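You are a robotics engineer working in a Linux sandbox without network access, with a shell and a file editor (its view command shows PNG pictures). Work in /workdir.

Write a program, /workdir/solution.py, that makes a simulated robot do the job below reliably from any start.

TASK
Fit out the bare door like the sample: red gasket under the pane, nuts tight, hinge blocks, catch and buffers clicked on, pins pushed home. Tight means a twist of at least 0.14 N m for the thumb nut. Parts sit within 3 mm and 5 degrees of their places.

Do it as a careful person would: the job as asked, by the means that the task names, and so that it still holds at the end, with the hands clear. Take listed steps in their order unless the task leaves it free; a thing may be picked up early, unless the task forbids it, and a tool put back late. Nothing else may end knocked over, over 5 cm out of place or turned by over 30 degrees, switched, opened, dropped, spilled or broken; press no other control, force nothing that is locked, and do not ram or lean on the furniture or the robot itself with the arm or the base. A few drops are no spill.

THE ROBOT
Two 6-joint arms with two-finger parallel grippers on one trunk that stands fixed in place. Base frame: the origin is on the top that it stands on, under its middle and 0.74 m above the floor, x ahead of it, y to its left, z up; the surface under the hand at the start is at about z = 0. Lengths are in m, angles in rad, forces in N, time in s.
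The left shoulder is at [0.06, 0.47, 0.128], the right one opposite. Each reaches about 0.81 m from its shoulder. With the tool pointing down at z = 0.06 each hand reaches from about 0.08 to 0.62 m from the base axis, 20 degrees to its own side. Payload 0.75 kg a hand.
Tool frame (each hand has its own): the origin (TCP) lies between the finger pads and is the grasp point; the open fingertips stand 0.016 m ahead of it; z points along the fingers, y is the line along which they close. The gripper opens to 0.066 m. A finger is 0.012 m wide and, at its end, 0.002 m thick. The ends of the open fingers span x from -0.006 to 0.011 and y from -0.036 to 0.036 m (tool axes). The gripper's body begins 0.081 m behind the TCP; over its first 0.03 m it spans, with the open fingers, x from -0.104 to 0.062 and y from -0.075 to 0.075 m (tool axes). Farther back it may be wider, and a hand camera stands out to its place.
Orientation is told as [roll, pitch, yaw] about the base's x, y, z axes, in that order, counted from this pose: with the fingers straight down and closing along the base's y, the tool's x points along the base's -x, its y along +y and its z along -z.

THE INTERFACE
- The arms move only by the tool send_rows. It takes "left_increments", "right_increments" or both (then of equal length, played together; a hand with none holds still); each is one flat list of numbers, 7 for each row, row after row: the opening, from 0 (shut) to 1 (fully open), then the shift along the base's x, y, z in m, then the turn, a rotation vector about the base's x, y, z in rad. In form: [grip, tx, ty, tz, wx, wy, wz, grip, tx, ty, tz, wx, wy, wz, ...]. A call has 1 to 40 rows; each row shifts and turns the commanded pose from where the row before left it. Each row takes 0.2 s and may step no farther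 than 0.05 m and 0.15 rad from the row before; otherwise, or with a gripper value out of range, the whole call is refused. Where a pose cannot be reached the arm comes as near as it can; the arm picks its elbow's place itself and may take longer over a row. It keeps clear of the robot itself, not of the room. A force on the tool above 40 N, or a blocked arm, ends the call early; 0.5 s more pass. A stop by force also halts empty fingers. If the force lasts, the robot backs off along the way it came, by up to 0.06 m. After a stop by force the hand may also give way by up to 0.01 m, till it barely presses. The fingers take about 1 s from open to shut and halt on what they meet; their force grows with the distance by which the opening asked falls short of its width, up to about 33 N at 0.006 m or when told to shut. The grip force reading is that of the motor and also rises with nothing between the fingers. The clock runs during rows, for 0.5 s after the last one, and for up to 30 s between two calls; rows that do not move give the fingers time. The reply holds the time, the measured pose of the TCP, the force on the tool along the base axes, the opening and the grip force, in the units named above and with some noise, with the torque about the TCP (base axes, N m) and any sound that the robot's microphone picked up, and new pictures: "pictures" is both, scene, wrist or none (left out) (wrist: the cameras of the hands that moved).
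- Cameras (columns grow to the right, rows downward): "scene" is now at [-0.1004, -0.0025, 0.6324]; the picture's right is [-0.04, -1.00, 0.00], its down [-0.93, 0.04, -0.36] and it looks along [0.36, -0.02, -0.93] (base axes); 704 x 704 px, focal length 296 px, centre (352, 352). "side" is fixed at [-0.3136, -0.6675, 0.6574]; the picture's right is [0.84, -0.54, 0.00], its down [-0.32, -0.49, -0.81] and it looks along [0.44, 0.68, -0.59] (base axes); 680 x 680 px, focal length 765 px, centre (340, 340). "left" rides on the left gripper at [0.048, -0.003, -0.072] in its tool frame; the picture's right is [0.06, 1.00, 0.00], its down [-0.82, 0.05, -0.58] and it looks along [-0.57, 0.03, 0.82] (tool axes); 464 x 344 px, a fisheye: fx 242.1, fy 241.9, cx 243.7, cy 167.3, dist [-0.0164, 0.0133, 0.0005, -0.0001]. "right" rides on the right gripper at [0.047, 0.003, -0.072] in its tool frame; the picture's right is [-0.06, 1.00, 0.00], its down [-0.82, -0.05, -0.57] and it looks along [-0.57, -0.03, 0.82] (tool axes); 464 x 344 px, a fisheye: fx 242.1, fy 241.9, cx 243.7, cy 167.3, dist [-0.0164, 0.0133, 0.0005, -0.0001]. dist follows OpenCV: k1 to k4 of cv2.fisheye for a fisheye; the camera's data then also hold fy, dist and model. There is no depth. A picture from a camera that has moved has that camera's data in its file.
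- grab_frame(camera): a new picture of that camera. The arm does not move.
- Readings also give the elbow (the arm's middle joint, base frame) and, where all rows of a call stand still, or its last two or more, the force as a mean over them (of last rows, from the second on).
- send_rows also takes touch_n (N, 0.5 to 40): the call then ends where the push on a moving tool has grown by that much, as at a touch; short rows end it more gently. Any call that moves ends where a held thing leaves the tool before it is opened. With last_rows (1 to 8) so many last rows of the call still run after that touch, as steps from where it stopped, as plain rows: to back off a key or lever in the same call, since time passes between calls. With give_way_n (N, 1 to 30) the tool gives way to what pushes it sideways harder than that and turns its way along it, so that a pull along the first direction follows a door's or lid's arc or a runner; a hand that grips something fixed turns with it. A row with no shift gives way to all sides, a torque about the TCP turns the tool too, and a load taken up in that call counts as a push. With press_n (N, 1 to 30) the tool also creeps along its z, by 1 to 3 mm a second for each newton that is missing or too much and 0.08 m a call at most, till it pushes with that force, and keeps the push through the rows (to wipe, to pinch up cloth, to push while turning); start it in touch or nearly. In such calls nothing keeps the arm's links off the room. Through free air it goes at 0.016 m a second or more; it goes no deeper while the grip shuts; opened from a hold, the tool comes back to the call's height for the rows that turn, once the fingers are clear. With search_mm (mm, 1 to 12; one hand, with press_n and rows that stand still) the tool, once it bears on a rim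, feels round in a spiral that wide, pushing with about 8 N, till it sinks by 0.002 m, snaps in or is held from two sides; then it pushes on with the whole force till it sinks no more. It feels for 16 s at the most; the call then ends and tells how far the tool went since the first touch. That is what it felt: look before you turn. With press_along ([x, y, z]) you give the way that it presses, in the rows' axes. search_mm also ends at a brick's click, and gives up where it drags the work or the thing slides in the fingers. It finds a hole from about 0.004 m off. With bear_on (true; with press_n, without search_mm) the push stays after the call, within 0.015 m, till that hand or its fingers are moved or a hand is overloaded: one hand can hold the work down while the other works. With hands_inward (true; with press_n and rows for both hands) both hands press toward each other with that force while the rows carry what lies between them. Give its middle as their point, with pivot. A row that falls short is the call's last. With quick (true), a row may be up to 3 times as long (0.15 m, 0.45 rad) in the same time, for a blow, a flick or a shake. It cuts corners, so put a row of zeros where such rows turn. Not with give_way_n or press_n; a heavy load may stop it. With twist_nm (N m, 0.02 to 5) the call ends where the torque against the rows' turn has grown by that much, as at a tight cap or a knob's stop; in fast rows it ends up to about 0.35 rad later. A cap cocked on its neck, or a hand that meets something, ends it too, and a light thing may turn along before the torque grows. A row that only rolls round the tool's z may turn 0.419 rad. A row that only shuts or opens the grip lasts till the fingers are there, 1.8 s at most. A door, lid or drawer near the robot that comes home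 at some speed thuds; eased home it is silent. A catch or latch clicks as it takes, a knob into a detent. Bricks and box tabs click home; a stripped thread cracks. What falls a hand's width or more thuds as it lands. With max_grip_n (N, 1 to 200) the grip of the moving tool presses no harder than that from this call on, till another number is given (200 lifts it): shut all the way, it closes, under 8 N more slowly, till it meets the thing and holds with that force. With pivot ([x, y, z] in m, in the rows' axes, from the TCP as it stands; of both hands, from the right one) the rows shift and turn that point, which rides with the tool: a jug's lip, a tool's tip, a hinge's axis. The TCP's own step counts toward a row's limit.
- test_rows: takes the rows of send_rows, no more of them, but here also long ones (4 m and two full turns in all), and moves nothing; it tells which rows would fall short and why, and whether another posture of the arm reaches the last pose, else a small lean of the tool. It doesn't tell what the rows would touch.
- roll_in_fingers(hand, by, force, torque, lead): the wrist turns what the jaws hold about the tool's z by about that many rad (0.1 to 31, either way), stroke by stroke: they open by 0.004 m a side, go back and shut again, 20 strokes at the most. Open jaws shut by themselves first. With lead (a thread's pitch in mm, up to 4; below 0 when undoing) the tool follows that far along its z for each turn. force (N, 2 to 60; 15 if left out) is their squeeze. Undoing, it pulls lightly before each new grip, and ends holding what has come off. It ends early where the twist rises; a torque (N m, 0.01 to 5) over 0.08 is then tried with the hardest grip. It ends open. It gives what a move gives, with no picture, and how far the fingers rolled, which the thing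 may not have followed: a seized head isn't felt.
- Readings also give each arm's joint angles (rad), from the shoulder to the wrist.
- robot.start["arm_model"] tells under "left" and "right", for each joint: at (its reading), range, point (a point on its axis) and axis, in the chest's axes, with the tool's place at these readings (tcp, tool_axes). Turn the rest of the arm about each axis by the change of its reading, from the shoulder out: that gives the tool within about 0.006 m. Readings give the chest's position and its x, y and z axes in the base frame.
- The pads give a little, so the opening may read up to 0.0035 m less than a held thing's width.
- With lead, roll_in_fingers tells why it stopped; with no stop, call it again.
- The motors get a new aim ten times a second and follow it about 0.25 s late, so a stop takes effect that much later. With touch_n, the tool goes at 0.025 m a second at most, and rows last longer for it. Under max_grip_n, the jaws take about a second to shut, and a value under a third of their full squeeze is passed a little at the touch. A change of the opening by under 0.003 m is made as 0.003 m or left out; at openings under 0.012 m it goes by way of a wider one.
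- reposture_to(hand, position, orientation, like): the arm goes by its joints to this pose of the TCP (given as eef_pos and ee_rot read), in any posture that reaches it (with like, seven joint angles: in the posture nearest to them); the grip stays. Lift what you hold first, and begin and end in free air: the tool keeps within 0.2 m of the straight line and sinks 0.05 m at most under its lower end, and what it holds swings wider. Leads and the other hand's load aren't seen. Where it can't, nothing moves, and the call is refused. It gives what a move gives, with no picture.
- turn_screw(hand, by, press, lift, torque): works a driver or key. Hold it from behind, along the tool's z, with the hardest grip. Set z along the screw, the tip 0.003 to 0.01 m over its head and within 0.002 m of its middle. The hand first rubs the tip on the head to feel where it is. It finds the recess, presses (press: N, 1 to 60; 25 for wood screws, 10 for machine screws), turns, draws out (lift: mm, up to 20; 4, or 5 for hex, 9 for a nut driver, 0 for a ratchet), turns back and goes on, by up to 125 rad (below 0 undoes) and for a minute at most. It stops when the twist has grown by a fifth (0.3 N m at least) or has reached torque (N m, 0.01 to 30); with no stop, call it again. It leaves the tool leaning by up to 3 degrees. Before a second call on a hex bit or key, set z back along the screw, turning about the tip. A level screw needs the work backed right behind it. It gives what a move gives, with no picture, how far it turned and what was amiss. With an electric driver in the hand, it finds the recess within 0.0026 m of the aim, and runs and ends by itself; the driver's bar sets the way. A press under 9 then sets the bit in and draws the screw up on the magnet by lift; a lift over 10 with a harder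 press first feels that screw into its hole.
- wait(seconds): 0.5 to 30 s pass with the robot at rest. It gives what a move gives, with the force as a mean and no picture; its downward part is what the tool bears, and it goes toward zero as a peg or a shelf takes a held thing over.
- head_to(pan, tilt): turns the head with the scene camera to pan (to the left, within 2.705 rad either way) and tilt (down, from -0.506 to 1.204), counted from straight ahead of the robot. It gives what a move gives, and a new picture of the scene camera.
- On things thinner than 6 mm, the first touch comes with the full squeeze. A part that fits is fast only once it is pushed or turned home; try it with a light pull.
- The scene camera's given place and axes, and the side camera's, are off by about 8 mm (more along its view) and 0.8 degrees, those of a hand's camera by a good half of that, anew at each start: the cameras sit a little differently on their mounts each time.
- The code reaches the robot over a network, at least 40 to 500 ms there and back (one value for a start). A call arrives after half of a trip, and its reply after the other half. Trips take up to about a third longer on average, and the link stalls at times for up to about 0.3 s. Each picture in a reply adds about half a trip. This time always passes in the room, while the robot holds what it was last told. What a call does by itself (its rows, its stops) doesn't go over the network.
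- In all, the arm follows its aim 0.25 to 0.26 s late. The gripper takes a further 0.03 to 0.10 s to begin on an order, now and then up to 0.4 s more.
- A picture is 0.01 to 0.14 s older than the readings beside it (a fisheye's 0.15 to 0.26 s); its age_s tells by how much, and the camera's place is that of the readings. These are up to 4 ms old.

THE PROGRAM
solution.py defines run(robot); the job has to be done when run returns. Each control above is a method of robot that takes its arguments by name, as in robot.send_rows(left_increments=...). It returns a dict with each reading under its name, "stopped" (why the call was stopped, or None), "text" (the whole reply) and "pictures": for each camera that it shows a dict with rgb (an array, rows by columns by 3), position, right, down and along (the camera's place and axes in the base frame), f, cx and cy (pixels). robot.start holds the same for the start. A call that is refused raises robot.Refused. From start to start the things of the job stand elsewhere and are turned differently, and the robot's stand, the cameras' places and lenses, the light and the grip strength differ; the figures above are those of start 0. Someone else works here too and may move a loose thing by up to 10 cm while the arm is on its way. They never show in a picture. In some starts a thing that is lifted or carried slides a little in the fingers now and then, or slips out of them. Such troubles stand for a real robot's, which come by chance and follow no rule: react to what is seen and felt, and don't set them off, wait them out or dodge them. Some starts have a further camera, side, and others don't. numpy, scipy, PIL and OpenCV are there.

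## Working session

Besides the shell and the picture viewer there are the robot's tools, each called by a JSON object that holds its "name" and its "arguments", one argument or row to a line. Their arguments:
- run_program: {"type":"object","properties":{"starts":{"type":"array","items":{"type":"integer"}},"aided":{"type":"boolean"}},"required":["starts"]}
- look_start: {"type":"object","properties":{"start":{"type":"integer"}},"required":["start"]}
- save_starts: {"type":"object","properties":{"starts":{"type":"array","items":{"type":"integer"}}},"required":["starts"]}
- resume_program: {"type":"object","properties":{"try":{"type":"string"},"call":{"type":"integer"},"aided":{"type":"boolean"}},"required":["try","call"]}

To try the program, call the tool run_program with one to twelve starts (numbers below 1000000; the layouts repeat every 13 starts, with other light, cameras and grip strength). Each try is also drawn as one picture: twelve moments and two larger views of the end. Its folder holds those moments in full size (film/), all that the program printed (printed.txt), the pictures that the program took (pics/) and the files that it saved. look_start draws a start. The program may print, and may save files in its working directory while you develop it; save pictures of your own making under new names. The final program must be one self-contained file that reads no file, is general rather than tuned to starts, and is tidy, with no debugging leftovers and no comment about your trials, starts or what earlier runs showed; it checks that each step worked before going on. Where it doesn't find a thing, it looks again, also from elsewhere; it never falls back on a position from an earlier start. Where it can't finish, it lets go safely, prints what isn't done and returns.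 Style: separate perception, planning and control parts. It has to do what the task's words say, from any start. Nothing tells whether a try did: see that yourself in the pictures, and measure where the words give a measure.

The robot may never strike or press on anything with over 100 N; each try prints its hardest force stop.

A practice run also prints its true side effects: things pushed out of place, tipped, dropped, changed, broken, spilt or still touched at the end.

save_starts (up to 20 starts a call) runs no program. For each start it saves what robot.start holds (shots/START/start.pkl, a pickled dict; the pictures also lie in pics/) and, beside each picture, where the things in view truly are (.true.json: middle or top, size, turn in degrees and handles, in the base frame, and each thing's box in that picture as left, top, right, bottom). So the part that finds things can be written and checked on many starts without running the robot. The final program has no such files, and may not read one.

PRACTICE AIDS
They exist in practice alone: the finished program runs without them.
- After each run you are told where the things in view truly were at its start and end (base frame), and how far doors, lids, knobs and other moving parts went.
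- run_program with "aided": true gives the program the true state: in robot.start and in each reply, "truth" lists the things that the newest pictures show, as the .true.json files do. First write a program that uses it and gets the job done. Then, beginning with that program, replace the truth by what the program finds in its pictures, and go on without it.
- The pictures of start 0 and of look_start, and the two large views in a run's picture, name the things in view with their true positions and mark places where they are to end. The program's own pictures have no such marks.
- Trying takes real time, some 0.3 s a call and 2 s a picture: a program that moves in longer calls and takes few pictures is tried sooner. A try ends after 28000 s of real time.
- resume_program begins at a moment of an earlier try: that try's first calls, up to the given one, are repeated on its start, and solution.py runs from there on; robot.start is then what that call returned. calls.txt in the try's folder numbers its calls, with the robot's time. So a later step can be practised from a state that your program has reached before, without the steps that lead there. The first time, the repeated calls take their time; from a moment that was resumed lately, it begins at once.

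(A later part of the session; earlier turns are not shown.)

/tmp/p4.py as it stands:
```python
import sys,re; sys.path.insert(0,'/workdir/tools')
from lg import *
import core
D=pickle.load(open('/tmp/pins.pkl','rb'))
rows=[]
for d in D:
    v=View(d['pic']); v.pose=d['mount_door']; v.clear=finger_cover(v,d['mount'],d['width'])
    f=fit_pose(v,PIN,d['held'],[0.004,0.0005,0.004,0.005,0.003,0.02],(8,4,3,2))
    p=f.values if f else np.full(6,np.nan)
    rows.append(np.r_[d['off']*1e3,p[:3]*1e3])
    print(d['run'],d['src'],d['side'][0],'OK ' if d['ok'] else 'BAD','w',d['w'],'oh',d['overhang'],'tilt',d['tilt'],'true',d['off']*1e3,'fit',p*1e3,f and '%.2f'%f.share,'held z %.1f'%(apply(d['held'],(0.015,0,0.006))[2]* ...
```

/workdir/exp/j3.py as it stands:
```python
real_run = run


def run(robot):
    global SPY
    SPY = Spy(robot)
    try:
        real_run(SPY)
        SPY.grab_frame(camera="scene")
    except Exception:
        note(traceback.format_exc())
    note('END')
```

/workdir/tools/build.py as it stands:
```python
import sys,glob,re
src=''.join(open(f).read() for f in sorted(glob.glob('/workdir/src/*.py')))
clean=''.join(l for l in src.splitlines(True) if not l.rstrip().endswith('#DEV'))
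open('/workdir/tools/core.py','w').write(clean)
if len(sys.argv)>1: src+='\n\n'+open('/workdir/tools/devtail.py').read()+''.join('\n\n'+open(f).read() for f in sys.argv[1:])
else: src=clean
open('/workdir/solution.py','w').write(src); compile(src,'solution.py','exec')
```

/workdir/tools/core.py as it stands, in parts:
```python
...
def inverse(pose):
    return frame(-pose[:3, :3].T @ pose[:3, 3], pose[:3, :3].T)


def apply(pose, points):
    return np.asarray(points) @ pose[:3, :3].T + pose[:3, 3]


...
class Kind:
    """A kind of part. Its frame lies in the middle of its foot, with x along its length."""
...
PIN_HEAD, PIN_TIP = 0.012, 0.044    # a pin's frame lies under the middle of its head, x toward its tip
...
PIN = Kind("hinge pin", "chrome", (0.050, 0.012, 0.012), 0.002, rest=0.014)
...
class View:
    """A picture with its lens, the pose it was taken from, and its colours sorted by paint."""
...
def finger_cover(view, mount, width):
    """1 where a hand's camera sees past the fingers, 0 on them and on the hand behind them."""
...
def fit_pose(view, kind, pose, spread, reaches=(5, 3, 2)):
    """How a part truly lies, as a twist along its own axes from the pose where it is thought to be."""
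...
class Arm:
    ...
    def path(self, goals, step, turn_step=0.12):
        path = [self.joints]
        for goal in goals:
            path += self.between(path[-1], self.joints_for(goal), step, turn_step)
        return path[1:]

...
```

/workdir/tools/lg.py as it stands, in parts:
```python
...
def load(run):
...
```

```bash
cd /workdir && cat src/60_skills.py
```

```text
# ======================================================================================================
# Control: looking about
# ======================================================================================================

class Lookout:
    """Takes the cameras to where they see the door and the parts."""

    # Places (ahead, to the arm's side, up) and turns from which a hand learns where it truly is.
    TOUR = ((0, 0.05, 0.10, -1.4), (-0.02, 0.03, 0.11, -2.8), (0, 0.07, 0.08, 1.3), (0.03, 0.09, 0.07, 0),
            (-0.02, 0.04, 0.07, -0.7))
    # Places on each side of the bench over which a lost part is looked for.
    SWEEP = ((0.06, 0.1), (0.02, 0.26), (0.18, 0.22), (0.32, 0.2), (0.26, 0.38))

    def __init__(self, rig):
        self.rig, self.calibration = rig, rig.calibration
        for arm in rig.arms:
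            arm.park()
        picture = self.scene()
        self.door_from_scene(View(picture))
        for arm in rig.arms:
            self.tour(arm)
        self.bench = Bench(picture, self.calibration.door, [arm.chain.foot for arm in rig.arms])

    def scene(self):
        return self.rig.robot.grab_frame(camera="scene")["pictures"]["scene"]

    def door_from_scene(self, view):
        door, score = search_door(view, (0.2, 0), (0.2, 0.25), np.radians(np.arange(-180, 0, 3)))
        note('scene door', score, door[:2, 3] * 1e3, np.degrees(yaw_of(door)))  #DEV
        self.calibration.assume(self.calibration.DOOR, door, 0.01, 0.06)

    def over_door(self, arm, ahead, aside, height, yaw):
        side, shoulder = np.sign(arm.chain.shoulder[1]), arm.chain.shoulder[:2]
        offset = self.calibration.door[:2, 3] + [ahead, side * aside] - shoulder
        return hand_pose(*(shoulder + unit(offset) * min(length(offset), 0.53)), height, side * yaw)

    def tour(self, arm):
        view = arm.look(self.over_door(arm, 0, 0.04, 0.15, 0))
        self.calibration.learn_fingers(view, arm.side, arm.width)
        view.pose = self.calibration.camera(arm.side, arm.joints)
        if not self.search_door(arm, view):
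            self.find_door(arm)
        for place in self.TOUR:
            goal = self.over_door(arm, *place)
            if arm.can_follow([goal], arm.opening):
                self.see_door(arm, arm.look(goal), (16, 8, 4, 3))
        self.feel_floor(arm)
        arm.park()

    def feel_floor(self, arm):
        """Touch the door's floor, to learn how far the fingertips truly reach."""
        def goal():
            spot = min(apply(self.calibration.door, [(u, 0.02, FLOOR_Z) for u in (-0.08, 0.08)]),
                       key=lambda place: length(place - arm.chain.shoulder))
            return hand_pose(*spot, arm.heading(spot)) @ frame(-FINGERTIPS)

        arm.opening = 0.04
        if arm.can_follow([hover(goal()), goal()], 0) and self.see_door(arm, arm.look(hover(goal()), raised(goal(), 0.03))):
            arm.grip(0)
            if arm.touch(raised(goal(), 0.002)):
                arm.overhang = -arm.miss(goal())[2]
            note('OVERHANG', arm.side, '%.1f' % (arm.overhang * 1e3))  #DEV
            arm.move(raised(goal(), 0.025), step=0.01)

    def see_door(self, arm, view, reaches=(8, 4, 3)):
        """Sharpen the door's pose from a hand's picture. False if the door is not where it was."""
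        before = inverse(self.calibration.door) @ arm.pose  #DEV
        open_view = view.without(arm.grasp.kind, arm.pose @ arm.held) if arm.grasp else view
        fit = self.calibration.learn_door(open_view, arm.side, arm.joints, reaches)
        note('  door', 'ok' if fit else 'REJECTED', fs(self.calibration.last), gap(before, inverse(self.calibration.door) @ arm.pose) * 1e3)  #DEV
        view.pose = self.calibration.camera(arm.side, arm.joints)
        return fit is not None

    def look_at_door(self, arm, *goals, **options):
        """Move, and take a picture by which the door, that may have been pushed a little, is placed anew."""
        view = arm.look(*goals, **options)
        self.calibration.doubt(self.calibration.DOOR, 0.002, 0.015)
        if self.see_door(arm, view, (16, 8, 4, 3)):
            return view
        self.calibration.doubt(self.calibration.DOOR, 0.01, 0.06)
        if self.search_door(arm, view):
            return view
        self.find_door(arm)
        view = arm.look(hover(goals[-1], 0.11), goals[-1])
        self.see_door(arm, view)
        return view

    def search_door(self, arm, view):
        door = self.calibration.door
        seen, score = search_door(view, door[:2, 3], (0.06, 0.06), yaw_of(door) + np.radians(np.arange(-16, 17, 2)))
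        note('  search door %.2f' % score, gap(door, seen) * 1e3)  #DEV
        if score < 0.15:
            return False
        self.calibration.learn_roughly(arm.side, arm.joints, seen)
        view.pose = self.calibration.camera(arm.side, arm.joints)
        return self.see_door(arm, view, (16, 8, 4, 3))

    def find_door(self, arm):
        """Look for the door anew from above; if need be, with the head's camera first."""
        self.rig.other(arm).park()
        for attempt, yaw in enumerate((0, -0.8, 0.5)):
            if attempt:
                arm.park()
                self.door_from_scene(View(self.scene()))
            self.calibration.doubt(self.calibration.DOOR, 0.02, 0.12)
            if self.search_door(arm, arm.look(arm.lifted(0.1), self.over_door(arm, 0, 0.04, 0.15, yaw))):
                return
        raise Trouble("the door is not to be found")

    def survey(self):
        for arm in self.rig.arms:
            arm.park()
        self.bench.update(self.scene(), self.calibration.door)

    def locate(self, arm, view, part):
        """The part where a hand's picture truly shows it near its supposed pose, or None."""
        kind, calibration = part.kind, self.calibration
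        if kind in SHEETS:
            part = with_true_tilt(view, part)
            if not part:
                return None
        calibration.assume(calibration.PART, part.pose, 0.004, 1e-4 if kind.round else 0.1)
        lie = inverse(calibration.place(calibration.PART)) @ part.pose
        fit = calibration.learn_part(view, arm.side, arm.joints, kind, lie)
        pose = calibration.place(calibration.PART) @ lie
        note('  locate', kind.name, part.ground + ' PROPPED' * part.propped, fs(fit), gap(part.pose, pose) * 1e3)  #DEV
        view.pose = calibration.camera(arm.side, arm.joints)
        return replace(part, pose=pose) if fit and fit.share > 0.5 else None

    def spot(self, arm, view, kind, near):
        """The loose part of a kind that a hand's picture shows closest to a place, or None."""
        door = self.calibration.door
        grounds = ("mat", "steel", "green") if on_door(door, near, 0.1) else ("mat",)
        parts = spot_parts(view, kind, near[:2], (0.12, 0.12), grounds)
        if kind in SHEETS:
            parts += spot_leaning(view, kind, near[:2], (0.12, 0.12), door)
        for part in sorted(parts, key=lambda part: (part.propped, length((part.pose[:3, 3] - near)[:2]))):
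            place = part.pose[:3, 3]
            seated = any(seat.kind.paint == kind.paint and length((apply(door, seat.place) - place)[:2]) < 0.018
                         for seat in self.rig.done)
            if not seated and on_door(door, place) == (part.ground in ("steel", "green")):
                part = self.locate(arm, view, part)
                if part:
                    return part
        return None

    def recognise(self, arm, view, part):
        """The part as a hand's picture shows it, where it is thought to lie or near by; or None."""
        if part.propped or part.ground == "green":
            return self.locate(arm, view, part) or self.spot(arm, view, part.kind, part.pose[:3, 3])
        return self.spot(arm, view, part.kind, part.pose[:3, 3]) or self.locate(arm, view, part)

    def look_for(self, arm, kind, place):
        """Look down on a place from higher up. Gives the picture and the part in it, or None for either."""
        arm.opening = FULL_OPENING
        route = plan_view(arm, self.bench.stand, place)
        view = route and arm.look(*route)
        return view, view and self.spot(arm, view, kind, place)

    def search(self, kind):
        """Go over the door and the bench with the hands' cameras until a loose part of a kind shows."""
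        door = self.calibration.door
        ends = sorted(apply(door, [(u, 0, 0) for u in (-0.07, 0.07)]), key=lambda place: place[1])
        for arm, end in zip(self.rig.arms, ends):
            self.rig.other(arm).park()
            side = np.sign(arm.chain.shoulder[1])
            for place in [end] + [np.array([x, side * y, 0]) for x, y in self.SWEEP]:
                part = self.look_for(arm, kind, place)[1]
                if part:
                    return part
        raise Trouble(f"no loose {kind.name} is to be found")
```

```bash
cd /workdir && sed -n 150,292p src/20_view.py
```

```text
                number = rows[-1][-1] + 1 if rows else 0
                for s in np.arange(corner - half[1 - axis], half[1 - axis] - corner + 1e-9, 0.002):
                    place = outward * half[axis] + along * s + UP * height
                    rows.append(np.r_[place, along, outward * facing, number])
    rows = np.array(rows)
    return rows[:, :3], rows[:, 3:6], rows[:, 6:9], rows[:, 9].astype(int)


def search_door(view, centre, reach, yaws):
    """The door's likeliest pose within reach of centre, and how much of its rim was seen (0 to 1)."""
    cell = 0.002
    grid = bench_grid(centre, np.array(reach) + 0.16, cell)
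    pixels = view.project(grid + UP * RIM_Z)
    steel, mat = (view.sample(view.paint(name), pixels) for name in ("steel", "mat"))
    points, _, outward, _ = door_edges(window=False)
    best = (-1.0, None)
    for yaw in yaws:
        score = -0.5
        for image, offset in ((steel - mat, -0.005), (mat - steel, 0.005)):
            template = np.zeros((161, 161), np.float32)
            cells = np.round(apply(flat(0, 0, 0, yaw), points + offset * outward) / cell).astype(int) + 80
            np.add.at(template, (cells[:, 0], cells[:, 1]), 0.5 / len(points))
            score = score + 0.25 + cv2.matchTemplate(image, template, cv2.TM_CCORR)
        row, column = np.unravel_index(score.argmax(), score.shape)
        if score.max() > best[0]:
            best = (score.max(), flat(*grid[row + 80, column + 80, :2], 0, yaw))
    return best[1], best[0]


def finger_edges(width):
    """Points on the outline of both fingers in the tool frame, as door_edges gives them."""
    rows = []
    for sign in (-1, 1):
        for (a, b), count, outward in zip(FINGER_EDGES, (6, 24, 20), ((0, -1, 0), (0, -1, 0), (1, 0, 0))):
            mirror, number = np.array([1, sign, 1]), rows[-1][-1] + 1 if rows else 0
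            for s in np.linspace(0, 1, count):
                place = (a + s * (b - a) + [0, width / 2, 0]) * mirror
                rows.append(np.r_[place, unit(b - a) * mirror, outward * mirror, number])
    rows = np.array(rows)
    return rows[:, :3], rows[:, 3:6], rows[:, 6:9], rows[:, 9].astype(int)


def finger_cover(view, mount, width):
    """1 where a hand's camera sees past the fingers, 0 on them and on the hand behind them."""
    clear = cv2.circle(np.zeros(view.rgb.shape[:2], np.uint8), view.centre.astype(int).tolist(), 245, 1, -1)
    _, back, ridge = FINGER_EDGES
    knuckle = 1e-3 * np.array([[18, 25, -31], [23, 28, -37], [23, 200, -38], [-20, 200, -80]])
    corners = np.vstack([back[::-1], [[-0.0013, 0, TIP], [0.0082, 0, TIP]], ridge, knuckle,
                         [[-0.04, 0, -0.08], [-0.04, -width / 2, -0.062], [-0.025, 0.006, -0.048]]])
    outline = np.vstack([np.linspace(a, b, 8) for a, b in zip(corners, np.roll(corners, -1, 0))])
    for sign in (-1, 1):
        pixels = view.project((outline + [0, width / 2, 0]) * [1, sign, 1], mount)
        cv2.fillPoly(clear, [np.round(pixels).astype(np.int32)], 0)
    return cv2.erode(clear, np.ones((3, 3), np.uint8)).astype(np.float32)


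def robust_fit(misfit, groups, mean, covariance, start, blur):
    """Most likely values for edge misfits (pixels) and a Gaussian prior; also their covariance.

    All points share an unknown bias, and each group another one; points far off count for little."""
    count, biases = len(mean), groups.max() + 2
    member = np.c_[np.eye(biases - 1)[groups], np.ones(len(groups))]
    prior = np.diag(np.r_[np.zeros(count), np.full(biases - 1, 0.3 ** -2), 0.6 ** -2])
    prior[:count, :count] = np.linalg.inv(covariance)
    values, centre = np.r_[start, np.zeros(biases)], np.r_[mean, np.zeros(biases)]
    for scale in (2 * blur, blur, blur):
        errors, jacobian = misfit(values[:count])
        errors, jacobian = errors + member @ values[count:], np.hstack([jacobian, member])
        weights = 1 / (scale ** 2 + errors ** 2)
        information = jacobian.T @ (jacobian * weights[:, None]) + prior
        values = values - np.linalg.solve(information, jacobian.T @ (weights * errors) + prior @ (values - centre))
    return values[:count], np.linalg.inv(information)[:count, :count], misfit(values[:count])[0] + values[-1]


def part_edges(kind, eye):
    """Points on a part's outline as seen from a place in its own frame, as door_edges gives them."""
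    bodies = kind.bodies
    ahead = unit(np.vstack(bodies).mean(0) - eye)
    across = np.linalg.svd(ahead[None])[2][1:]

    def flatten(points):
        return (1e3 * ((points - eye) @ across.T) / ((points - eye) @ ahead)[..., None]).astype(np.float32)

    hulls = [body[cv2.convexHull(flatten(body), returnPoints=False)[:, 0]] for body in bodies]
    rows, spacing = [], max(0.0007, kind.size[1] / 30)
    for number, hull in enumerate(hulls):
        others = [flatten(other) for other in hulls if other is not hull]
        for a, b in zip(hull, np.roll(hull, -1, 0)):
            count = max(1, int(length(b - a) / spacing))
            shares = (np.arange(count) + 0.5) / count
            direction = flatten(b) - flatten(a)
            group = 8 * number + int(np.round(np.arctan2(*direction) / (np.pi / 4))) % 8
            for point in a + shares[:, None] * (b - a):
                if all(cv2.pointPolygonTest(other, flatten(point).tolist(), True) < -8 for other in others):
                    rows.append(np.r_[point, unit(b - a), point - bodies[number].mean(0), group])
    rows = np.array(rows)
    if kind is NUT:     # its knurled side mirrors what is round it, so the top's near edge is not sure to show
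        rows = rows[np.sum(unit(rows[:, 6:8]) * unit(eye - rows[:, :3])[:, :2], 1) < 0.12]
    return rows[:, :3], rows[:, 3:6], rows[:, 6:9], rows[:, 9].astype(int)


@dataclass
class Fit:
    """Values at which a model's edges fall where a picture shows them."""
    values: np.ndarray
    covariance: np.ndarray
    surprise: float         # their squared distance from the prior, in its own spreads
    shown: np.ndarray       # how many points of each side are in clear view
    support: np.ndarray     # how many of them agree

    @property
    def share(self):
        return self.support.sum() / max(self.shown.sum(), 1)

    @property
    def gaps(self):
        """How many sides are in clear view and yet hardly agree."""
        return np.sum((self.shown >= 10) & (self.support < 0.25 * self.shown))


def fit_edges(view, edges, camera_of, mean, covariance, paint, beyond, reaches, least):
    """Fit values, for which camera_of gives the camera's pose in the model's frame. None if it is not seen."""
    points, along, outward, groups = edges
    values = mean
    for reach in reaches:
        pixels, normals = view.normals(points, along, outward, camera_of(values))
        found, seen = view.trace(pixels, normals, reach, paint, beyond)
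        if seen.sum() < least:
            return None

        def misfit(at):
            camera = camera_of(at)
            errors, by_twist = slopes(lambda twist: np.sum(
                (view.project(points[seen], nudged(camera, twist)) - found[seen]) * normals[seen], 1), np.zeros(6))
            return errors, by_twist @ slopes(lambda x: gap(camera, camera_of(x)), at)[1]

        values, narrowed, errors = robust_fit(misfit, groups[seen], mean, covariance, values, max(0.5, reach / 6))
    close = np.abs(errors) < 1.4
    if close.sum() < max(least, 0.6 * len(close)):
        return None
    in_view = view.shows(pixels) & (view.sample(view.clear, pixels + 2 * normals) > 0.99)
    return Fit(values, narrowed, (values - mean) @ np.linalg.solve(covariance, values - mean),
               *(np.bincount(some, minlength=groups.max() + 1) for some in (groups[in_view], groups[seen][close])))
```

```bash
cd /workdir && python3 tools/build.py exp/j3.py && time ./py /tmp/p4.py | cut -c1-170
```

```text
017_start41 pane l OK  w 4.4 oh -1.9 tilt 89 true [ 0.2  0.5  1.3] fit [-0.2  0.0 -0.1 -0.0 -0.1  0.1] 0.89 held z 9.5
017_start41 rack r BAD w 4.6 oh 1.8 tilt 91 true [ 1.4  0.3  2.9] fit [-0.4 -0.0 -0.6 -0.0 -0.2  0.4] 1.00 held z 14.2
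017_start42 pane l OK  w 4.9 oh -1.7 tilt 90 true [-0.1  0.1  0.4] fit [-0.1 -0.4 -0.7  0.2 -0.2  1.1] 0.69 held z 10.0
017_start42 pane l OK  w 4.9 oh -1.7 tilt 89 true [ 0.0  0.3  1.6] fit [-0.3  0.1 -0.5 -0.0 -0.2 -0.2] 0.94 held z 11.5
017_start43 pane l OK  w 4.7 oh 1.5 tilt 89 true [ 0.1  1.0  1.0] fit [-0.1  0.0 -0.0 -0.0 -0.1 -0.2] 0.88 held z 13.1
017_start43 pane r OK  w 4.7 oh -0.3 tilt 90 true [ 0.4 -0.1  0.1] fit [-0.7  0.2 -0.1 -0.1 -0.2 -4.3] 0.76 held z 11.5
017_start44 pane l OK  w 4.6 oh 0.1 tilt 89 true [ 0.3 -0.0  0.6] fit [-0.1  0.0  0.2  0.0 -0.2 -0.2] 0.88 held z 10.0
017_start44 rack r BAD w 4.6 oh -1.0 tilt 90 true [ 1.0 -0.2  3.0] fit [-0.1  0.0 -0.3  0.0 -0.1 -0.7] 0.99 held z 9.9
017_start45 pane l OK  w 4.8 oh 0.0 tilt 89 true [ 0.6  0.8  0.9] fit [ 0.2 -0.0  0.9  0.0 -0.3  0.6] 0.86 held z 11.1
017_start45 pane r BAD w 4.8 oh 0.0 tilt 89 true [ 0.6 -0.3  1.9] fit [-0.3  0.0 -0.4  0.0 -0.2 -0.0] 0.99 held z 12.1
017_start46 pane l OK  w 4.6 oh 1.8 tilt 90 true [ 0.6 -0.7  0.7] fit [ 0.0 -0.0  0.3 -0.0 -0.2  0.3] 0.90 held z 12.8
017_start47 pane l OK  w 4.7 oh 3.8 tilt 89 true [ 1.1  0.8  0.8] fit [-0.3 -0.1 -1.1  0.0 -0.2  0.3] 1.00 held z 14.5
017_start47 rack r BAD w 4.7 oh 1.6 tilt 89 true [ 2.2 -0.4  2.5] fit [-0.2  0.0 -0.4 -0.0 -0.3  0.3] 1.00 held z 13.2
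017_start48 pane l OK  w 4.8 oh -0.2 tilt 89 true [ 0.2 -0.2  1.2] fit [-0.0  0.0  0.2 -0.0 -0.2  0.2] 0.88 held z 12.3
017_start48 rack r BAD w 4.6 oh -1.0 tilt 89 true [ 0.8 -0.9  2.5] fit [-0.1 -0.0 -0.4  0.0 -0.4  0.4] 1.00 held z 9.3
017_start49 pane l OK  w 4.8 oh -0.7 tilt 89 true [ 1.4  0.5  1.4] fit [-0.1 -0.0  0.1 -0.0 -0.1  1.0] 0.81 held z 11.0
017_start49 rack r OK  w 4.6 oh 0.6 tilt 89 true [ 1.2 -1.0  3.1] fit [-0.2  0.0 -0.4 -0.0 -0.1 -0.9] 0.99 held z 12.2
017_start50 pane l OK  w 4.5 oh 0.1 tilt 89 true [ 0.2 -0.6  0.5] fit [-0.2  0.0  0.6 -0.0 -0.3 -0.1] 0.86 held z 13.0
017_start50 rack r BAD w 4.5 oh -1.4 tilt 89 true [ 1.4 -1.4  3.2] fit [-0.1 -0.0  0.3  0.0 -0.1 -0.1] 0.99 held z 9.9
017_start51 pane l BAD w 4.9 oh 1.8 tilt 89 true [ 1.5  0.5  2.0] fit [-0.3  0.0 -0.4 -0.0 -0.2 -0.5] 0.98 held z 13.5
017_start51 rack r BAD w 4.9 oh 0.3 tilt 90 true [ 1.2 -1.0  2.6] fit [-0.2  0.0 -0.1  0.0 -0.3 -0.1] 1.00 held z 11.0
017_start53 pane l BAD w 4.8 oh 0.4 tilt 89 true [ 1.6  0.8  1.5] fit [-0.1 -0.1 -0.5  0.1 -0.2  0.9] 0.85 held z 13.5
018_start26 pane l OK  w 4.5 oh 1.7 tilt 89 true [-0.6 -0.1  0.6] fit [-0.2  0.0 -0.2 -0.0 -0.2  0.4] 0.92 held z 12.0
018_start26 rack r BAD w 4.5 oh 1.7 tilt 90 true [ 1.3 -0.5  3.4] fit [-0.1  0.1 -0.4 -0.0 -0.3 -0.5] 1.00 held z 13.6
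018_start42 pane l OK  w 4.9 oh -1.4 tilt 91 true [-0.7 -0.3  1.1] fit [-0.4 -0.2 -0.3  0.1 -0.2  4.4] 0.72 held z 10.1
018_start42 pane r OK  w 4.9 oh 4.2 tilt 89 true [ 0.4 -0.7  1.4] fit [-0.4  0.1 -0.7 -0.0 -0.2  1.0] 0.91 held z 16.6
018_start44 pane l OK  w 4.6 oh -1.1 tilt 89 true [ 0.4  0.1  0.8] fit [-0.0  0.0  0.2 -0.0 -0.2  0.5] 0.90 held z 10.0
018_start44 rack r BAD w 4.6 oh -0.0 tilt 89 true [ 0.9 -0.1  2.5] fit [-0.1  0.0 -0.3  0.0 -0.2  0.0] 1.00 held z 11.7
018_start46 pane l OK  w 4.6 oh 1.5 tilt 90 true [ 1.3  0.9  1.4] fit [-0.0 -0.0  0.2  0.0 -0.1 -0.1] 0.92 held z 13.4
018_start46 rack r OK  w 4.6 oh -2.4 tilt 89 true [ 1.1 -0.3  2.3] fit [-0.1 -0.0 -0.2  0.0 -0.3 -0.1] 1.00 held z 7.9
018_start47 pane l OK  w 4.7 oh 2.5 tilt 90 true [ 1.5 -0.1  1.9] fit [-0.1 -0.0 -0.2  0.0 -0.2  0.2] 0.93 held z 13.9
018_start47 rack r OK  w 4.7 oh 2.0 tilt 89 true [ 1.4 -0.8  2.5] fit [-0.1  0.0 -0.2 -0.0 -0.4  0.1] 0.99 held z 13.2
018_start48 pane l OK  w 4.8 oh -0.2 tilt 91 true [-0.3 -0.7  0.6] fit [-0.0  0.0  0.1 -0.0 -0.2 -0.6] 0.92 held z 12.4
018_start48 rack r OK  w 4.6 oh -1.3 tilt 89 true [ 1.7  0.0  2.4] fit [-0.0  0.0 -0.1 -0.0 -0.4 -0.1] 0.99 held z 8.9
018_start50 pane l OK  w 4.8 oh -1.4 tilt 90 true [-0.3 -0.0  0.6] fit [ 0.0  0.0  0.8 -0.0 -0.2 -0.2] 0.89 held z 12.1
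018_start50 rack r OK  w 4.5 oh -0.6 tilt 90 true [ 0.6 -0.2  3.3] fit [-0.1  0.0 -0.2  0.0 -0.2 -0.5] 0.98 held z 10.8
021_start42 pane l OK  w 4.9 oh -2.3 tilt 90 true [-0.4 -0.0  0.6] fit [-0.1  0.0 -0.4 -0.0 -0.1  0.4] 0.84 held z 10.1
021_start42 pane r OK  w 4.9 oh 4.8 tilt 89 true [ 0.3 -0.5  1.0] fit [-0.4  0.0 -0.8  0.0 -0.1  1.2] 0.90 held z 16.7
021_start43 pane l OK  w 4.5 oh 2.5 tilt 90 true [ 1.1  0.1  1.0] fit [-0.1  0.0 -0.0 -0.0 -0.2 -0.5] 0.84 held z 13.3
021_start43 pane r OK  w 4.7 oh -0.2 tilt 89 true [ 1.6 -0.5  1.2] fit [-0.1  0.0 -0.2 -0.0 -0.2 -0.2] 0.92 held z 11.5
021_start45 pane l OK  w 4.8 oh -2.8 tilt 90 true [-0.2  1.0 -0.1] fit [-0.2 -0.0  0.2  0.0 -0.2  0.0] 0.90 held z 10.1
021_start45 pane r OK  w 4.8 oh -0.7 tilt 89 true [ 0.7 -0.1  2.4] fit [-0.5  0.1 -0.9 -0.0 -0.3 -0.9] 0.96 held z 10.4
021_start46 pane l OK  w 4.6 oh 1.1 tilt 90 true [ 1.4  0.8  0.7] fit [-0.0 -0.0  0.1 -0.0 -0.2  0.2] 0.92 held z 12.3
021_start46 rack r OK  w 4.6 oh -1.7 tilt 89 true [ 1.7 -0.0  2.2] fit [-0.1  0.0 -0.2  0.0 -0.3 -0.3] 0.99 held z 8.7
021_start65 pane l OK  w 4.6 oh 0.8 tilt 89 true [-0.3  0.3  1.4] fit [-0.2  0.0  0.3 -0.0 -0.2  0.2] 0.92 held z 11.5
021_start65 rack r BAD w 4.6 oh -0.1 tilt 90 true [ 1.2  0.1  3.1] fit [-0.2  0.1 -0.5 -0.0 -0.2  0.1] 0.99 held z 12.4
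021_start65 pane r OK  w 4.4 oh -0.1 tilt 90 true [ 0.7 -0.1  0.9] fit [-0.1  0.0 -0.3 -0.0 -0.1 -0.3] 0.82 held z 11.6
021_start67 pane l OK  w 4.5 oh 0.5 tilt 90 true [ 1.5  0.3  2.3] fit [ 0.0  0.0 -0.1 -0.0 -0.2 -1.0] 0.91 held z 11.7
021_start67 rack r BAD w 4.7 oh -0.3 tilt 90 true [ 1.8 -0.1  3.5] fit [-0.1 -0.0 -0.2  0.0 -0.2  0.6] 0.99 held z 10.9
021_start67 pane r OK  w 4.5 oh -0.3 tilt 90 true [ 1.0 -0.8  1.7] fit [-0.1 -0.0 -0.3  0.0 -0.1 -0.4] 0.89 held z 10.1
021_start70 pane l OK  w 4.8 oh -1.4 tilt 89 true [ 0.2  0.1  1.8] fit [-0.3 -0.1 -0.6  0.1 -0.3  1.4] 0.90 held z 10.5
021_start70 rack r BAD w 4.8 oh 1.4 tilt 90 true [ 1.4 -0.5  3.4] fit [-0.3  0.1 -0.7 -0.1 -0.1 -0.4] 0.99 held z 12.0
021_start70 pane r OK  w 4.8 oh 1.4 tilt 89 true [ 0.2 -0.9  0.9] fit [ 0.0  0.0  0.0 -0.0 -0.2 -0.4] 0.91 held z 11.5
021_start73 pane l BAD w 4.8 oh 3.9 tilt 90 true [ 1.6  0.1  2.6] fit [-0.5 -0.0 -0.8  0.0 -0.1  0.5] 0.95 held z 14.2
021_start73 rack r BAD w 4.5 oh -2.2 tilt 92 true [ 1.9 -0.6  2.8] fit [ 0.2 -0.0  0.8  0.0 -0.2 -0.6] 0.90 held z 10.7
021_start73 pane r OK  w 4.8 oh -2.2 tilt 90 true [ 0.8 -0.7  0.2] fit [ 0.0 -0.0  0.3  0.0 -0.1 -0.0] 0.88 held z 9.5
021_start74 pane l OK  w 4.8 oh -2.2 tilt 90 true [-0.9  0.4  1.0] fit [-0.0  0.0  0.6 -0.0 -0.2  0.3] 0.90 held z 11.1
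021_start74 rack r BAD w 4.4 oh 1.7 tilt 90 true [ 1.4 -1.2  3.1] fit [-0.1  0.0 -0.3 -0.0 -0.1  0.1] 1.00 held z 12.9
021_start75 pane l OK  w 4.8 oh 0.4 tilt 90 true [ 0.1  0.2  1.1] fit [-0.2  0.1 -0.3 -0.0 -0.2 -0.4] 0.90 held z 10.9
021_start75 rack r OK  w 4.6 oh 1.1 tilt 90 true [ 1.5 -0.1  3.1] fit [-0.2  0.0 -0.4 -0.0 -0.1 -0.3] 1.00 held z 13.1
021_start76 pane l OK  w 4.7 oh 0.6 tilt 90 true [-0.3 -0.1  2.0] fit [-0.2  0.0 -0.4 -0.0 -0.2 -0.6] 0.96 held z 12.1
021_start76 rack r OK  w 4.7 oh 1.0 tilt 90 true [ 1.6 -0.8  3.3] fit [-0.1 -0.0 -0.2  0.0 -0.2  1.3] 0.99 held z 12.7
real	0m4.601s
user	0m4.690s
sys	0m0.116s
```

```bash
cd /workdir && cat > /tmp/p5.py <<'EOF'
import sys,re; sys.path.insert(0,'/workdir/tools')
from lg import *
import core
D=pickle.load(open('/tmp/pins.pkl','rb'))
M=(0.019,0,0.006)
for src in ('rack','pane'):
    R=[]
    for d in D:
        if d['src']!=src: continue
        dh=(apply(inverse(d['held'])@d['held0'],M)-M)*1e3
        R.append(np.r_[d['off']*1e3,dh,d['off']*1e3-dh,d['overhang']])
    R=np.array(R); print(src,len(R)); print(R.mean(0)); print(R.std(0)); print(np.corrcoef(R.T)[2])
def bodies(a,b,c,shaft,cham=0):
    def f(self):
        half = np.array(self.size[:2]) / 2
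        angles = np.linspace(0, 2 * np.pi, 32, endpoint=False)
        circle = np.c_[np.cos(angles), np.sin(angles)]
        return [np.vstack([np.c_[np.full(32, x), circle * radius + [0, half[1]]] for x in ends])
                    for radius, ends in ((half[1]+cham, (-PIN_HEAD / 2+a, PIN_HEAD / 2)),
                                         (shaft / 2, (PIN_HEAD / 2, PIN_TIP-c)))]
    return property(f)
V=[]
for d in D:
    v=View(d['pic']); v.pose=d['mount_door']; v.clear=finger_cover(v,d['mount'],d['width']); V.append(v)
for a,c,sh in ((0,0,5.6),(0.5,0,5.6),(0,1,5.6),(0,2,5.6),(0.5,1,5.6),(0,1,6),(0,2,6),(1,1,6),(0,3,5.6)):
    core.Kind.bodies=bodies(a*1e-3,0,c*1e-3,sh*1e-3)
    out={'rack':[],'pane':[]}
    for d,v in zip(D,V):
        f=fit_pose(v,PIN,d['held'],[0.004,0.0005,0.004,0.005,0.003,0.02],(8,4,3,2))
        if f: out[d['src']].append(np.r_[(d['off']-f.values[:3])*1e3,f.share])
    print(a,c,sh,*['| %s mean %s sd %s'%(k,np.round(np.mean(x,0),2),np.round(np.std(x,0),2)) for k,x in out.items()])
EOF
./py /tmp/p5.py
```

```text
rack 21
[ 1.4 -0.5  2.9  0.8 -0.1  0.1  0.6 -0.4  2.8  0.1]
[ 0.4  0.5  0.4  0.4  0.2  0.4  0.5  0.5  0.4  1.4]
[-0.1 -0.1  1.0 -0.0 -0.1  0.5 -0.0 -0.1  0.5  0.3]
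pane 41
[ 0.5  0.0  1.2  0.5  0.1 -0.0  0.0 -0.0  1.2  0.3]
[ 0.7  0.5  0.6  0.4  0.2  0.5  0.8  0.5  0.5  1.8]
[ 0.4  0.1  1.0 -0.3  0.1  0.6  0.5  0.0  0.6  0.3]
0 0 5.6 | rack mean [ 1.5 -0.5  3.1  1.0] sd [ 0.4  0.5  0.5  0.0] | pane mean [ 0.7  0.1  1.3  0.9] sd [ 0.7  0.5  0.9  0.1]
0.5 0 5.6 | rack mean [ 1.4 -0.5  2.4  1.0] sd [ 0.4  0.5  0.4  0.0] | pane mean [ 0.6  0.1  1.1  0.9] sd [ 0.7  0.5  0.7  0.1]
0 1 5.6 | rack mean [ 0.2 -0.4  1.6  1.0] sd [ 0.4  0.4  0.4  0.0] | pane mean [-0.4  0.1  1.0  0.9] sd [ 0.7  0.5  0.6  0.1]
0 2 5.6 | rack mean [-1.1 -0.4  0.1  1.0] sd [ 0.5  0.4  0.6  0.0] | pane mean [-1.4  0.1  0.7  0.9] sd [ 0.7  0.5  1.1  0.1]
0.5 1 5.6 | rack mean [ 0.1 -0.4  0.8  1.0] sd [ 0.4  0.4  0.5  0.0] | pane mean [-0.4  0.1  0.7  0.9] sd [ 0.7  0.5  0.8  0.1]
0 1 6 | rack mean [-0.0 -0.4  1.1  1.0] sd [ 0.5  0.4  0.7  0.0] | pane mean [-0.4  0.1  1.7  0.9] sd [ 0.7  0.5  1.2  0.1]
0 2 6 | rack mean [-1.3 -0.4 -0.5  1.0] sd [ 0.5  0.4  1.0  0.0] | pane mean [-1.4  0.1  1.4  0.9] sd [ 0.7  0.5  1.9  0.1]
1 1 6 | rack mean [-0.4 -0.4 -0.5  1.0] sd [ 0.5  0.4  1.0  0.0] | pane mean [-0.5  0.1  1.3  0.9] sd [ 0.8  0.5  1.9  0.1]
0 3 5.6 | rack mean [-2.3 -0.3 -1.4  1.0] sd [ 0.5  0.4  0.9  0.0] | pane mean [-2.4  0.1  0.3  0.9] sd [ 0.7  0.5  1.8  0.1]
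```

```bash
cd /workdir && sed -i 's/^for a,c,sh in .*/for a,c,sh in ((0.7,0.7,5.6),(0.8,0.8,5.6),(0.9,0.9,5.6),(1,1,5.6),(0.9,0.9,5.4),(0.9,0.9,5.8)):/' /tmp/p5.py && ./py /tmp/p5.py | tail -6
```

```text
0.7 0.7 5.6 | rack mean [ 0.4 -0.4  1.0  1.0] sd [ 0.4  0.4  0.4  0.0] | pane mean [-0.1  0.1  0.7  0.9] sd [ 0.7  0.5  0.8  0.1]
0.8 0.8 5.6 | rack mean [ 0.2 -0.4  0.7  1.0] sd [ 0.4  0.4  0.5  0.0] | pane mean [-0.3  0.0  0.7  0.9] sd [ 0.7  0.5  0.8  0.1]
0.9 0.9 5.6 | rack mean [ 0.1 -0.4  0.4  1.0] sd [ 0.4  0.4  0.5  0.0] | pane mean [-0.4  0.0  0.6  0.9] sd [ 0.7  0.5  1.0  0.1]
1 1 5.6 | rack mean [-0.1 -0.4  0.1  1.0] sd [ 0.4  0.4  0.6  0.0] | pane mean [-0.5  0.0  0.5  0.9] sd [ 0.7  0.5  1.1  0.1]
0.9 0.9 5.4 | rack mean [ 0.2 -0.4  0.6  1.0] sd [ 0.4  0.4  0.4  0.0] | pane mean [-0.4  0.0  0.2  0.9] sd [ 0.7  0.5  0.7  0.1]
0.9 0.9 5.8 | rack mean [-0.1 -0.4  0.1  1.0] sd [ 0.5  0.4  0.7  0.0] | pane mean [-0.4  0.1  1.0  0.9] sd [ 0.7  0.5  1.3  0.1]
```

```bash
cd /workdir && grep -n "PIN_SHAFT\|PIN_TIP\|PIN_HEAD" src/*.py | cut -c1-170; cat src/40_plan.py
```

```text
src/10_base.py:184:                    for radius, ends in ((half[1], (-PIN_HEAD / 2, PIN_HEAD / 2)),
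src/10_base.py:185:                                         (PIN_SHAFT / 2, (PIN_HEAD / 2, PIN_TIP)))]
src/10_base.py:197:PIN_HEAD, PIN_TIP = 0.012, 0.044    # a pin's frame lies under the middle of its head, x toward its tip
src/10_base.py:199:PIN_SHAFT, GASKET_WALL = 0.0056, 0.006
src/35_parts.py:44:    return middle @ flat(0, 0, 0, 0 if ends[0] > ends[1] else np.pi) @ flat((PIN_HEAD - PIN.size[0]) / 2, 0)
src/35_parts.py:125:    return backs[ends[best]] - PIN_HEAD / 2 if before[best] > max(100, 2.5 * after[best]) else None
src/40_plan.py:34:         *(Seat(PIN, (u, 0.052, 0.020), PIN_TIP - PIN_HEAD / 2, (yaw,)) for u, yaw in ((-0.08, np.pi), (0.08, 0))))
src/40_plan.py:70:            return GASKET_WALL if self.kind is GASKET else PIN_SHAFT
src/65_fitter.py:491:            tip, along = apply(arm.held, (PIN_TIP, 0, PIN.size[2] / 2)), (self.calibration.door @ pose)[:3, 0]


# ======================================================================================================
# Planning
# ======================================================================================================

@dataclass(frozen=True, eq=False)
class Seat:
    """Where a part belongs, in the door's frame."""
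    kind: Kind
    place: tuple
    entry: float = 0.0          # how far short of its place the part first meets its guides
    yaws: tuple = (0, np.pi)    # the turns at which it may be brought in, the better ones first
    behind: float = 0.0         # how far behind the place the part's frame lies

    def pose(self, yaw=None):
        return flat(*self.place, self.yaws[0] if yaw is None else yaw) @ flat(-self.behind, 0)

    def __str__(self):
        return f"{self.kind.name} at ({1e3 * self.place[0]:.0f}, {1e3 * self.place[1]:.0f}) mm on the door"


ACROSS = (np.pi / 2, -np.pi / 2)
SLANTED = (np.pi / 4, -np.pi / 4, 3 * np.pi / 4, -3 * np.pi / 4)
ANY = tuple(np.radians(np.arange(0, 360, 30)))

SEATS = (Seat(GASKET, (0, 0, 0.002), 0.009), Seat(PANE, (0, 0, 0.006), 0.005),
         *(Seat(BAR, (0, v, 0.012), 0.020) for v in (0.031, -0.031)),
         *(Seat(NUT, (u, v, 0.020), 0.012, ANY) for u in (0.036, -0.036) for v in (0.031, -0.031)),
         *(Seat(BLOCK, (u, 0.052, 0.002), 0.007) for u in (-0.098, 0.098)),
         Seat(CATCH, (0, -0.057, 0.002), 0.007),
         *(Seat(BUFFER, (u, v, 0.002), 0.009, yaws + SLANTED)
           for u in (0.104, -0.104) for v, yaws in ((0, (0, np.pi)), (-0.052, ACROSS))),
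         *(Seat(PIN, (u, 0.052, 0.020), PIN_TIP - PIN_HEAD / 2, (yaw,)) for u, yaw in ((-0.08, np.pi), (0.08, 0))))

POSTS = np.array([seat.place[:2] for seat in SEATS if seat.kind in (NUT, BLOCK, CATCH, BUFFER)]
                 + [(u, v) for u in (-0.06, 0.06) for v in (-0.004, 0.004)])    # what stands up from the bare door

REACH = 0.565               # from the shoulder to the wrist, seen from above
WRIST = 0.2                 # from the wrist to the TCP
CARRY_Z = 0.085             # the TCP's height on its way
FINGERTIPS = np.array([0.003, 0, TIP])
PIN_GRIP = 0.015            # from the middle of a pin's head to that of the fingertips

# Points on the widest parts of the hand, in the tool frame: its rail, its bracket and its camera.
HULL = 1e-3 * np.array([[x, y, -81] for x in (-30, 16, 62) for y in (-75, -38, 0, 38, 75)]
                       + [[x, y, z] for x, z in ((-104, -81), (-67, -81), (75, -60)) for y in (-20, 20)])
OPEN_TIPS = FINGERTIPS + [[0, -0.036, 0], [0, 0.036, 0]]


@dataclass(frozen=True)
class Grasp:
    """A way to hold a part: turned about the upright, and leaning about the line along which the fingers close."""
    kind: Kind
    turn: float = 0.0
    lean: float = 0.0
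    skew: float = 0.0       # a further turn of the hand, which the part follows as the fingers shut
    along: float = 0.0      # how far from the part's middle it is held
    across: float = 0.0
    spare: float = 0.014    # how much wider than the part the fingers open

    @property
    def crosswise(self):
        """Whether the fingers hold other sides than those that stay free on the door."""
        return not self.kind.round and abs(np.sin(self.turn)) > 0.5

    @property
    def width(self):
        if self.kind in (GASKET, PIN):
            return GASKET_WALL if self.kind is GASKET else PIN_SHAFT
        return self.kind.size[0 if (self.kind is CATCH) != self.crosswise else 1]

    @property
    def opening(self):
        return min(self.width + self.spare + 0.016 * abs(self.skew), FULL_OPENING)

    @property
    def final(self):
        """Whether the part can go to its seat in this grasp."""
        if self.kind in SHEETS:     # the fingers have to stay between the studs
            return abs(self.along) + 0.028 * abs(self.lean) < 0.016
        return not (self.crosswise or self.lean or (self.kind is PIN and self.turn))

    @property
    def tool(self):
        """The tool's pose in the part's frame. A pin is held by its shaft, its tip under the camera."""
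        along, yaw = {PIN: (PIN_GRIP, np.pi), CATCH: (0, np.pi / 2)}.get(self.kind, (self.along, 0))
        pads = flat(along, self.across, self.kind.tips + 0.005 * abs(self.lean), yaw + self.turn + self.skew)
        return pads @ frame(turn=(0, self.lean, 0)) @ FINGERS_DOWN @ frame(-FINGERTIPS * [self.kind is not NUT, 1, 1])


def grasps_of(kind):
    turns = ANY if kind.round else (0, np.pi) + ACROSS * (kind in (BLOCK, CATCH))
    alongs = (0, 0.014, -0.014, 0.028, -0.028) + (0.042, -0.042) * (kind is BAR) if kind in SHEETS else (0,)
    walls = np.array([1, -1]) * (GASKET.size[1] - GASKET_WALL) / 2 if kind is GASKET else (0,)
    grasps = [Grasp(kind, turn, lean, 0, along, across)
              for turn, lean, along, across in product(turns, (0, 0.3, -0.3, 0.55, -0.55), alongs, walls)]
    narrow = [grasp for grasp in grasps if kind is CATCH and grasp.crosswise and grasp.lean]
    return grasps + [replace(grasp, skew=skew) for grasp in narrow for skew in (0.4, -0.4)]


def hover(pose, height=CARRY_Z):
    """The pose drawn back along the fingers to a height."""
    return pose @ frame((0, 0, (height - pose[2, 3]) / pose[2, 2]))


def reaches(arm, pose):
    """Whether the pose lies within the arm's length and the turn of its wrist."""
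    return (length(apply(pose, (0, 0, -WRIST))[:2] - arm.chain.shoulder[:2]) < REACH
            and abs(arm.joints_for(pose)[5]) < 2.85)


def stand_clearance(stand, pose):
    """How far the hand keeps from the sloping stand and the sample on it."""
    front, right, left = stand
    x, y, z = apply(pose, np.vstack([HULL, OPEN_TIPS])).T
    return np.max([(z - 0.075 - 1.19 * (x - front)) / 1.55, front - 0.02 - x, right - y, y - left], axis=0).min()


def awkwardness(arm, stand, pose):
    """The cost of a pose: near the stand, the mast or the arm's own foot, or with far to turn. Infinite if barred."""
    room = stand_clearance(stand, pose)
    if room < 0.004 or not reaches(arm, pose):
        return np.inf
    hull, shoulder = apply(pose, HULL)[:, :2], arm.chain.shoulder[:2]
    rooms = np.array([room, length(hull).min() - 0.02, length(hull - shoulder).min() - 0.06,
                      length(apply(pose, FINGERTIPS)[:2] - shoulder) - FOOT.size[0] / 2])
    return 60 * np.maximum(0.025 - rooms, 0).sum() + 0.15 * abs(arm.joints_for(pose)[5] - arm.joints[5])


def juts_up(door, points):
    """Whether the door has its rim or one of its posts at these points."""
    posts = length(apply(inverse(door), points)[:, None, :2] - POSTS).min(1) < 0.007
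    return posts | (on_door(door, points, 0.002) & ~on_door(door, points, -0.004))


def crowding(view, door, part, grasp):
    """The share of the ground under the open fingers that other things take up."""
    steps = np.linspace(0, 0.02, 9)
    spots = np.array([(x, sign * (grasp.opening / 2 - 0.003 + step), TIP)
                      for step in steps for x in (-0.007, -0.002, 0.003, 0.008, 0.013) for sign in (-1, 1)])
    spots = apply(part.pose @ grasp.tool, spots) * [1, 1, 0] + UP * (part.pose[2, 3] + 0.003)
    pixels = view.project(spots)
    free = np.maximum(view.sample(view.paint(part.ground), pixels), view.sample(view.paint("mat"), pixels))
    known = view.sample(view.without(part.kind, part.pose).clear, pixels) * view.shows(pixels)
    taken = np.maximum((1 - free) * known, juts_up(door, spots) * (part.ground != "green"))
    return np.average(taken, weights=np.repeat(np.linspace(3, 0.5, len(steps)), 10))


def plan_route(arm, stand, goal, opening, height=CARRY_Z):
    """Poses that lead over the things on the bench to above the goal; None if the arm cannot get down to it."""
    here = arm.pose
    lift = [arm.lifted(height)] if here[2, 3] < height - 0.01 else []
    open_spot = np.array([0.2, np.sign(arm.chain.shoulder[1]) * 0.22, 0.14])
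    detour = [arm.lifted(0.12), arm.swung(here, open_spot), arm.swung(goal, open_spot), hover(goal, 0.12)]
    margin = [goal] + [frame((x, y, -0.01)) @ goal for x, y in 0.004 * np.array([(1, 1), (-1, 1), (-1, -1), (1, -1)])]
    if length((hover(goal) - hover(here))[:2, 3]) < 0.01 and length(gap(here, goal)[3:]) < 0.1:
        lift = []
    for route in (lift + [hover(goal, height)], detour + [hover(goal, height)]):
        path = arm.path(route, 0.04, 0.3)
        if (min(stand_clearance(stand, arm.chain.pose(joints)) for joints in path[len(path) // 4:]) > 0
                and arm.can_follow(route + margin, opening)):
            return route
    return None


def best_of(arm, stand, options, opening, height=CARRY_Z):
    """The cheapest of (choice, tool pose, extra cost) that the arm gets to, and the route; None if there is none."""
    costs = [awkwardness(arm, stand, pose) + extra for _, pose, extra in options]
    for index in np.argsort(costs)[:40]:
        choice, pose, _ = options[index]
        route = np.isfinite(costs[index]) and plan_route(arm, stand, pose, opening(choice), height)
        if route:
            return choice, route
    return None


def plan_grasp(arm, stand, part, failed, view=None, height=CARRY_Z):
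    """A grasp, unlike the tool poses that have failed, and the route to it."""
    def cost(grasp):
        crowd = crowding(view, arm.calibration.door, part, grasp) if view else 0
        tried = sum(length((pose - part.pose @ grasp.tool)[:3, 3]) < 0.007 for pose in failed)
        return (3 * (not grasp.final) + 4 * abs(grasp.lean) + abs(grasp.skew) + 40 * abs(grasp.along)
                + 15 * crowd + 2 * tried)

    grasps = [replace(grasp, spare=0.009) if part.astray else grasp for grasp in grasps_of(part.kind)]
    options = [(grasp, part.pose @ grasp.tool, cost(grasp)) for grasp in grasps]
    return best_of(arm, stand, options, lambda grasp: grasp.opening, height)


def plan_seating(arm, stand, door, seat, held):
    """The turn at which a part that lies so in the hand is brought to its seat, and the route there."""
    options = [(yaw, door @ seat.pose(yaw) @ inverse(held), 1.5 * (seat.kind is BUFFER and yaw in SLANTED))
               for yaw in seat.yaws]
    if seat.kind is PIN:    # the hand goes as far as the block
        options = [(yaw, door @ seat.pose(yaw) @ flat(-0.014 * bool(seat.entry), 0) @ inverse(held),
                    abs(wrap(yaw, np.pi))) for yaw in seat.yaws]
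    return best_of(arm, stand, options, lambda _: Grasp(seat.kind).opening)


def plan_stroke(arm, stand):
    """The least and the greatest roll of the wrist at which the hand, where it is, keeps clear of things."""
    def free(roll):
        poses = [arm.pose @ flat(0, 0, 0, angle) for angle in np.linspace(0, roll - arm.roll, 12)]
        return min(stand_clearance(stand, pose) for pose in poses) > 0.004 and arm.can_roll(roll - arm.roll)

    return [next((roll for roll in np.linspace(end, arm.roll, 5)[:-1] if free(roll)), arm.roll) for end in (-2.85, 2.85)]


def passing_seat(kind, door, giver, taker):
    """A spot between the glazing bars where one hand can lay a part for another."""
    def stretch(u):
        return max(length(apply(door, (u, 0, 0))[:2] - arm.chain.shoulder[:2]) for arm in (giver, taker))

    def suits(yaw):     # a pin can go to its seat one way round only
        return (reaches(giver, door @ seat.pose(yaw) @ inverse(giver.held))
                and all(reaches(taker, door @ seat.pose(yaw + off) @ Grasp(PIN).tool) for off in (-0.25, 0, 0.25)))

    leeway, v = {BAR: (0, -0.004), BLOCK: (0.014, 0), PIN: (0.02, 0)}.get(kind, (0.03, 0))
    place = min(np.linspace(-1, 1, 9) * leeway, key=stretch), v, GROUNDS["green"]
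    if kind is not PIN:
        return Seat(kind, place, 0, (0, np.pi) if kind in (BAR, CATCH) else ACROSS)
    seat = Seat(PIN, place, 0, tuple(map(sum, product((0, np.pi), np.linspace(-0.5, 0.5, 5)))), PIN_GRIP)
    return replace(seat, yaws=tuple(filter(suits, seat.yaws)) or seat.yaws)


def plan_view(arm, stand, place):
    """The route to a pose from which the hand's camera overlooks a place on the bench."""
    offset = place[:2] - arm.chain.shoulder[:2]
    spot = arm.chain.shoulder[:2] + unit(offset) * np.clip(length(offset), 0.2, 0.5)
    poses = [hand_pose(*unit(spot) * max(length(spot), 0.15), 0.16, yaw) for yaw in ANY]
    options = [(pose, pose, 60 * max(apply(inverse(pose), place)[0], 0)) for pose in poses]     # it sees little behind
    plan = best_of(arm, stand, options, lambda _: FULL_OPENING, 0.16)
    return plan and plan[1]


def plan_pin_view(arm, stand, door, seat):
    """The route to a pose from which a pin's tip is seen to stand out beyond the door's rim."""
    options = []
    for yaw in seat.yaws[0] + np.array([np.pi / 2, 0, -np.pi / 2]):
        camera = np.array([np.sign(seat.place[0]) * 0.055, seat.place[1] - 0.02 * np.sin(yaw), 0.075])
        pose = door @ hand_pose(*camera, yaw) @ frame((-0.048, 0, 0))
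        options.append((pose, pose, 0))
    return best_of(arm, stand, options, lambda _: FULL_OPENING)


def plan_hold(arm, stand, door, seat):
    """A pose at which the shut fingers press on the far hinge block, clear of the hand at a pin; and the route."""
    end = -np.sign(seat.place[0])
    top = apply(door, (end * 0.098, seat.place[1], FLOOR_Z + BLOCK.size[2]))
    pusher = door @ seat.pose() @ flat(-0.06, 0) @ Grasp(PIN).tool
    taken = np.vstack([apply(raised(pusher, rise), HULL) for rise in (0, 0.025, 0.05)])
    options = []
    for swing, lean, yaw in product((-0.5, 0, 0.5, 1, 1.5), (0.5, 0.68), ANY):
        away = door[:3, :3] @ (end * np.cos(swing), -np.sin(swing), 0)
        spot = top + 0.0045 * away      # the leaning fingers skid a little under load
        pose = frame(spot, lean * np.cross(UP, away)) @ hand_pose(0, 0, 0, yaw) @ frame(-FINGERTIPS)
        hull = apply(pose, HULL)
        apart, bend = length(hull[:, None] - taken).min(), arm.joints_for(pose)[4]  # a straight wrist steers badly
        wants = np.maximum([0.05 - apart, 0.045 - hull[:, 2].min(), 0.3 - bend], 0)
        options.append((pose, pose, wants @ (150, 200, 8) + 0.6 * abs(swing)))
    return best_of(arm, stand, options, lambda _: 0, 0.11)
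```

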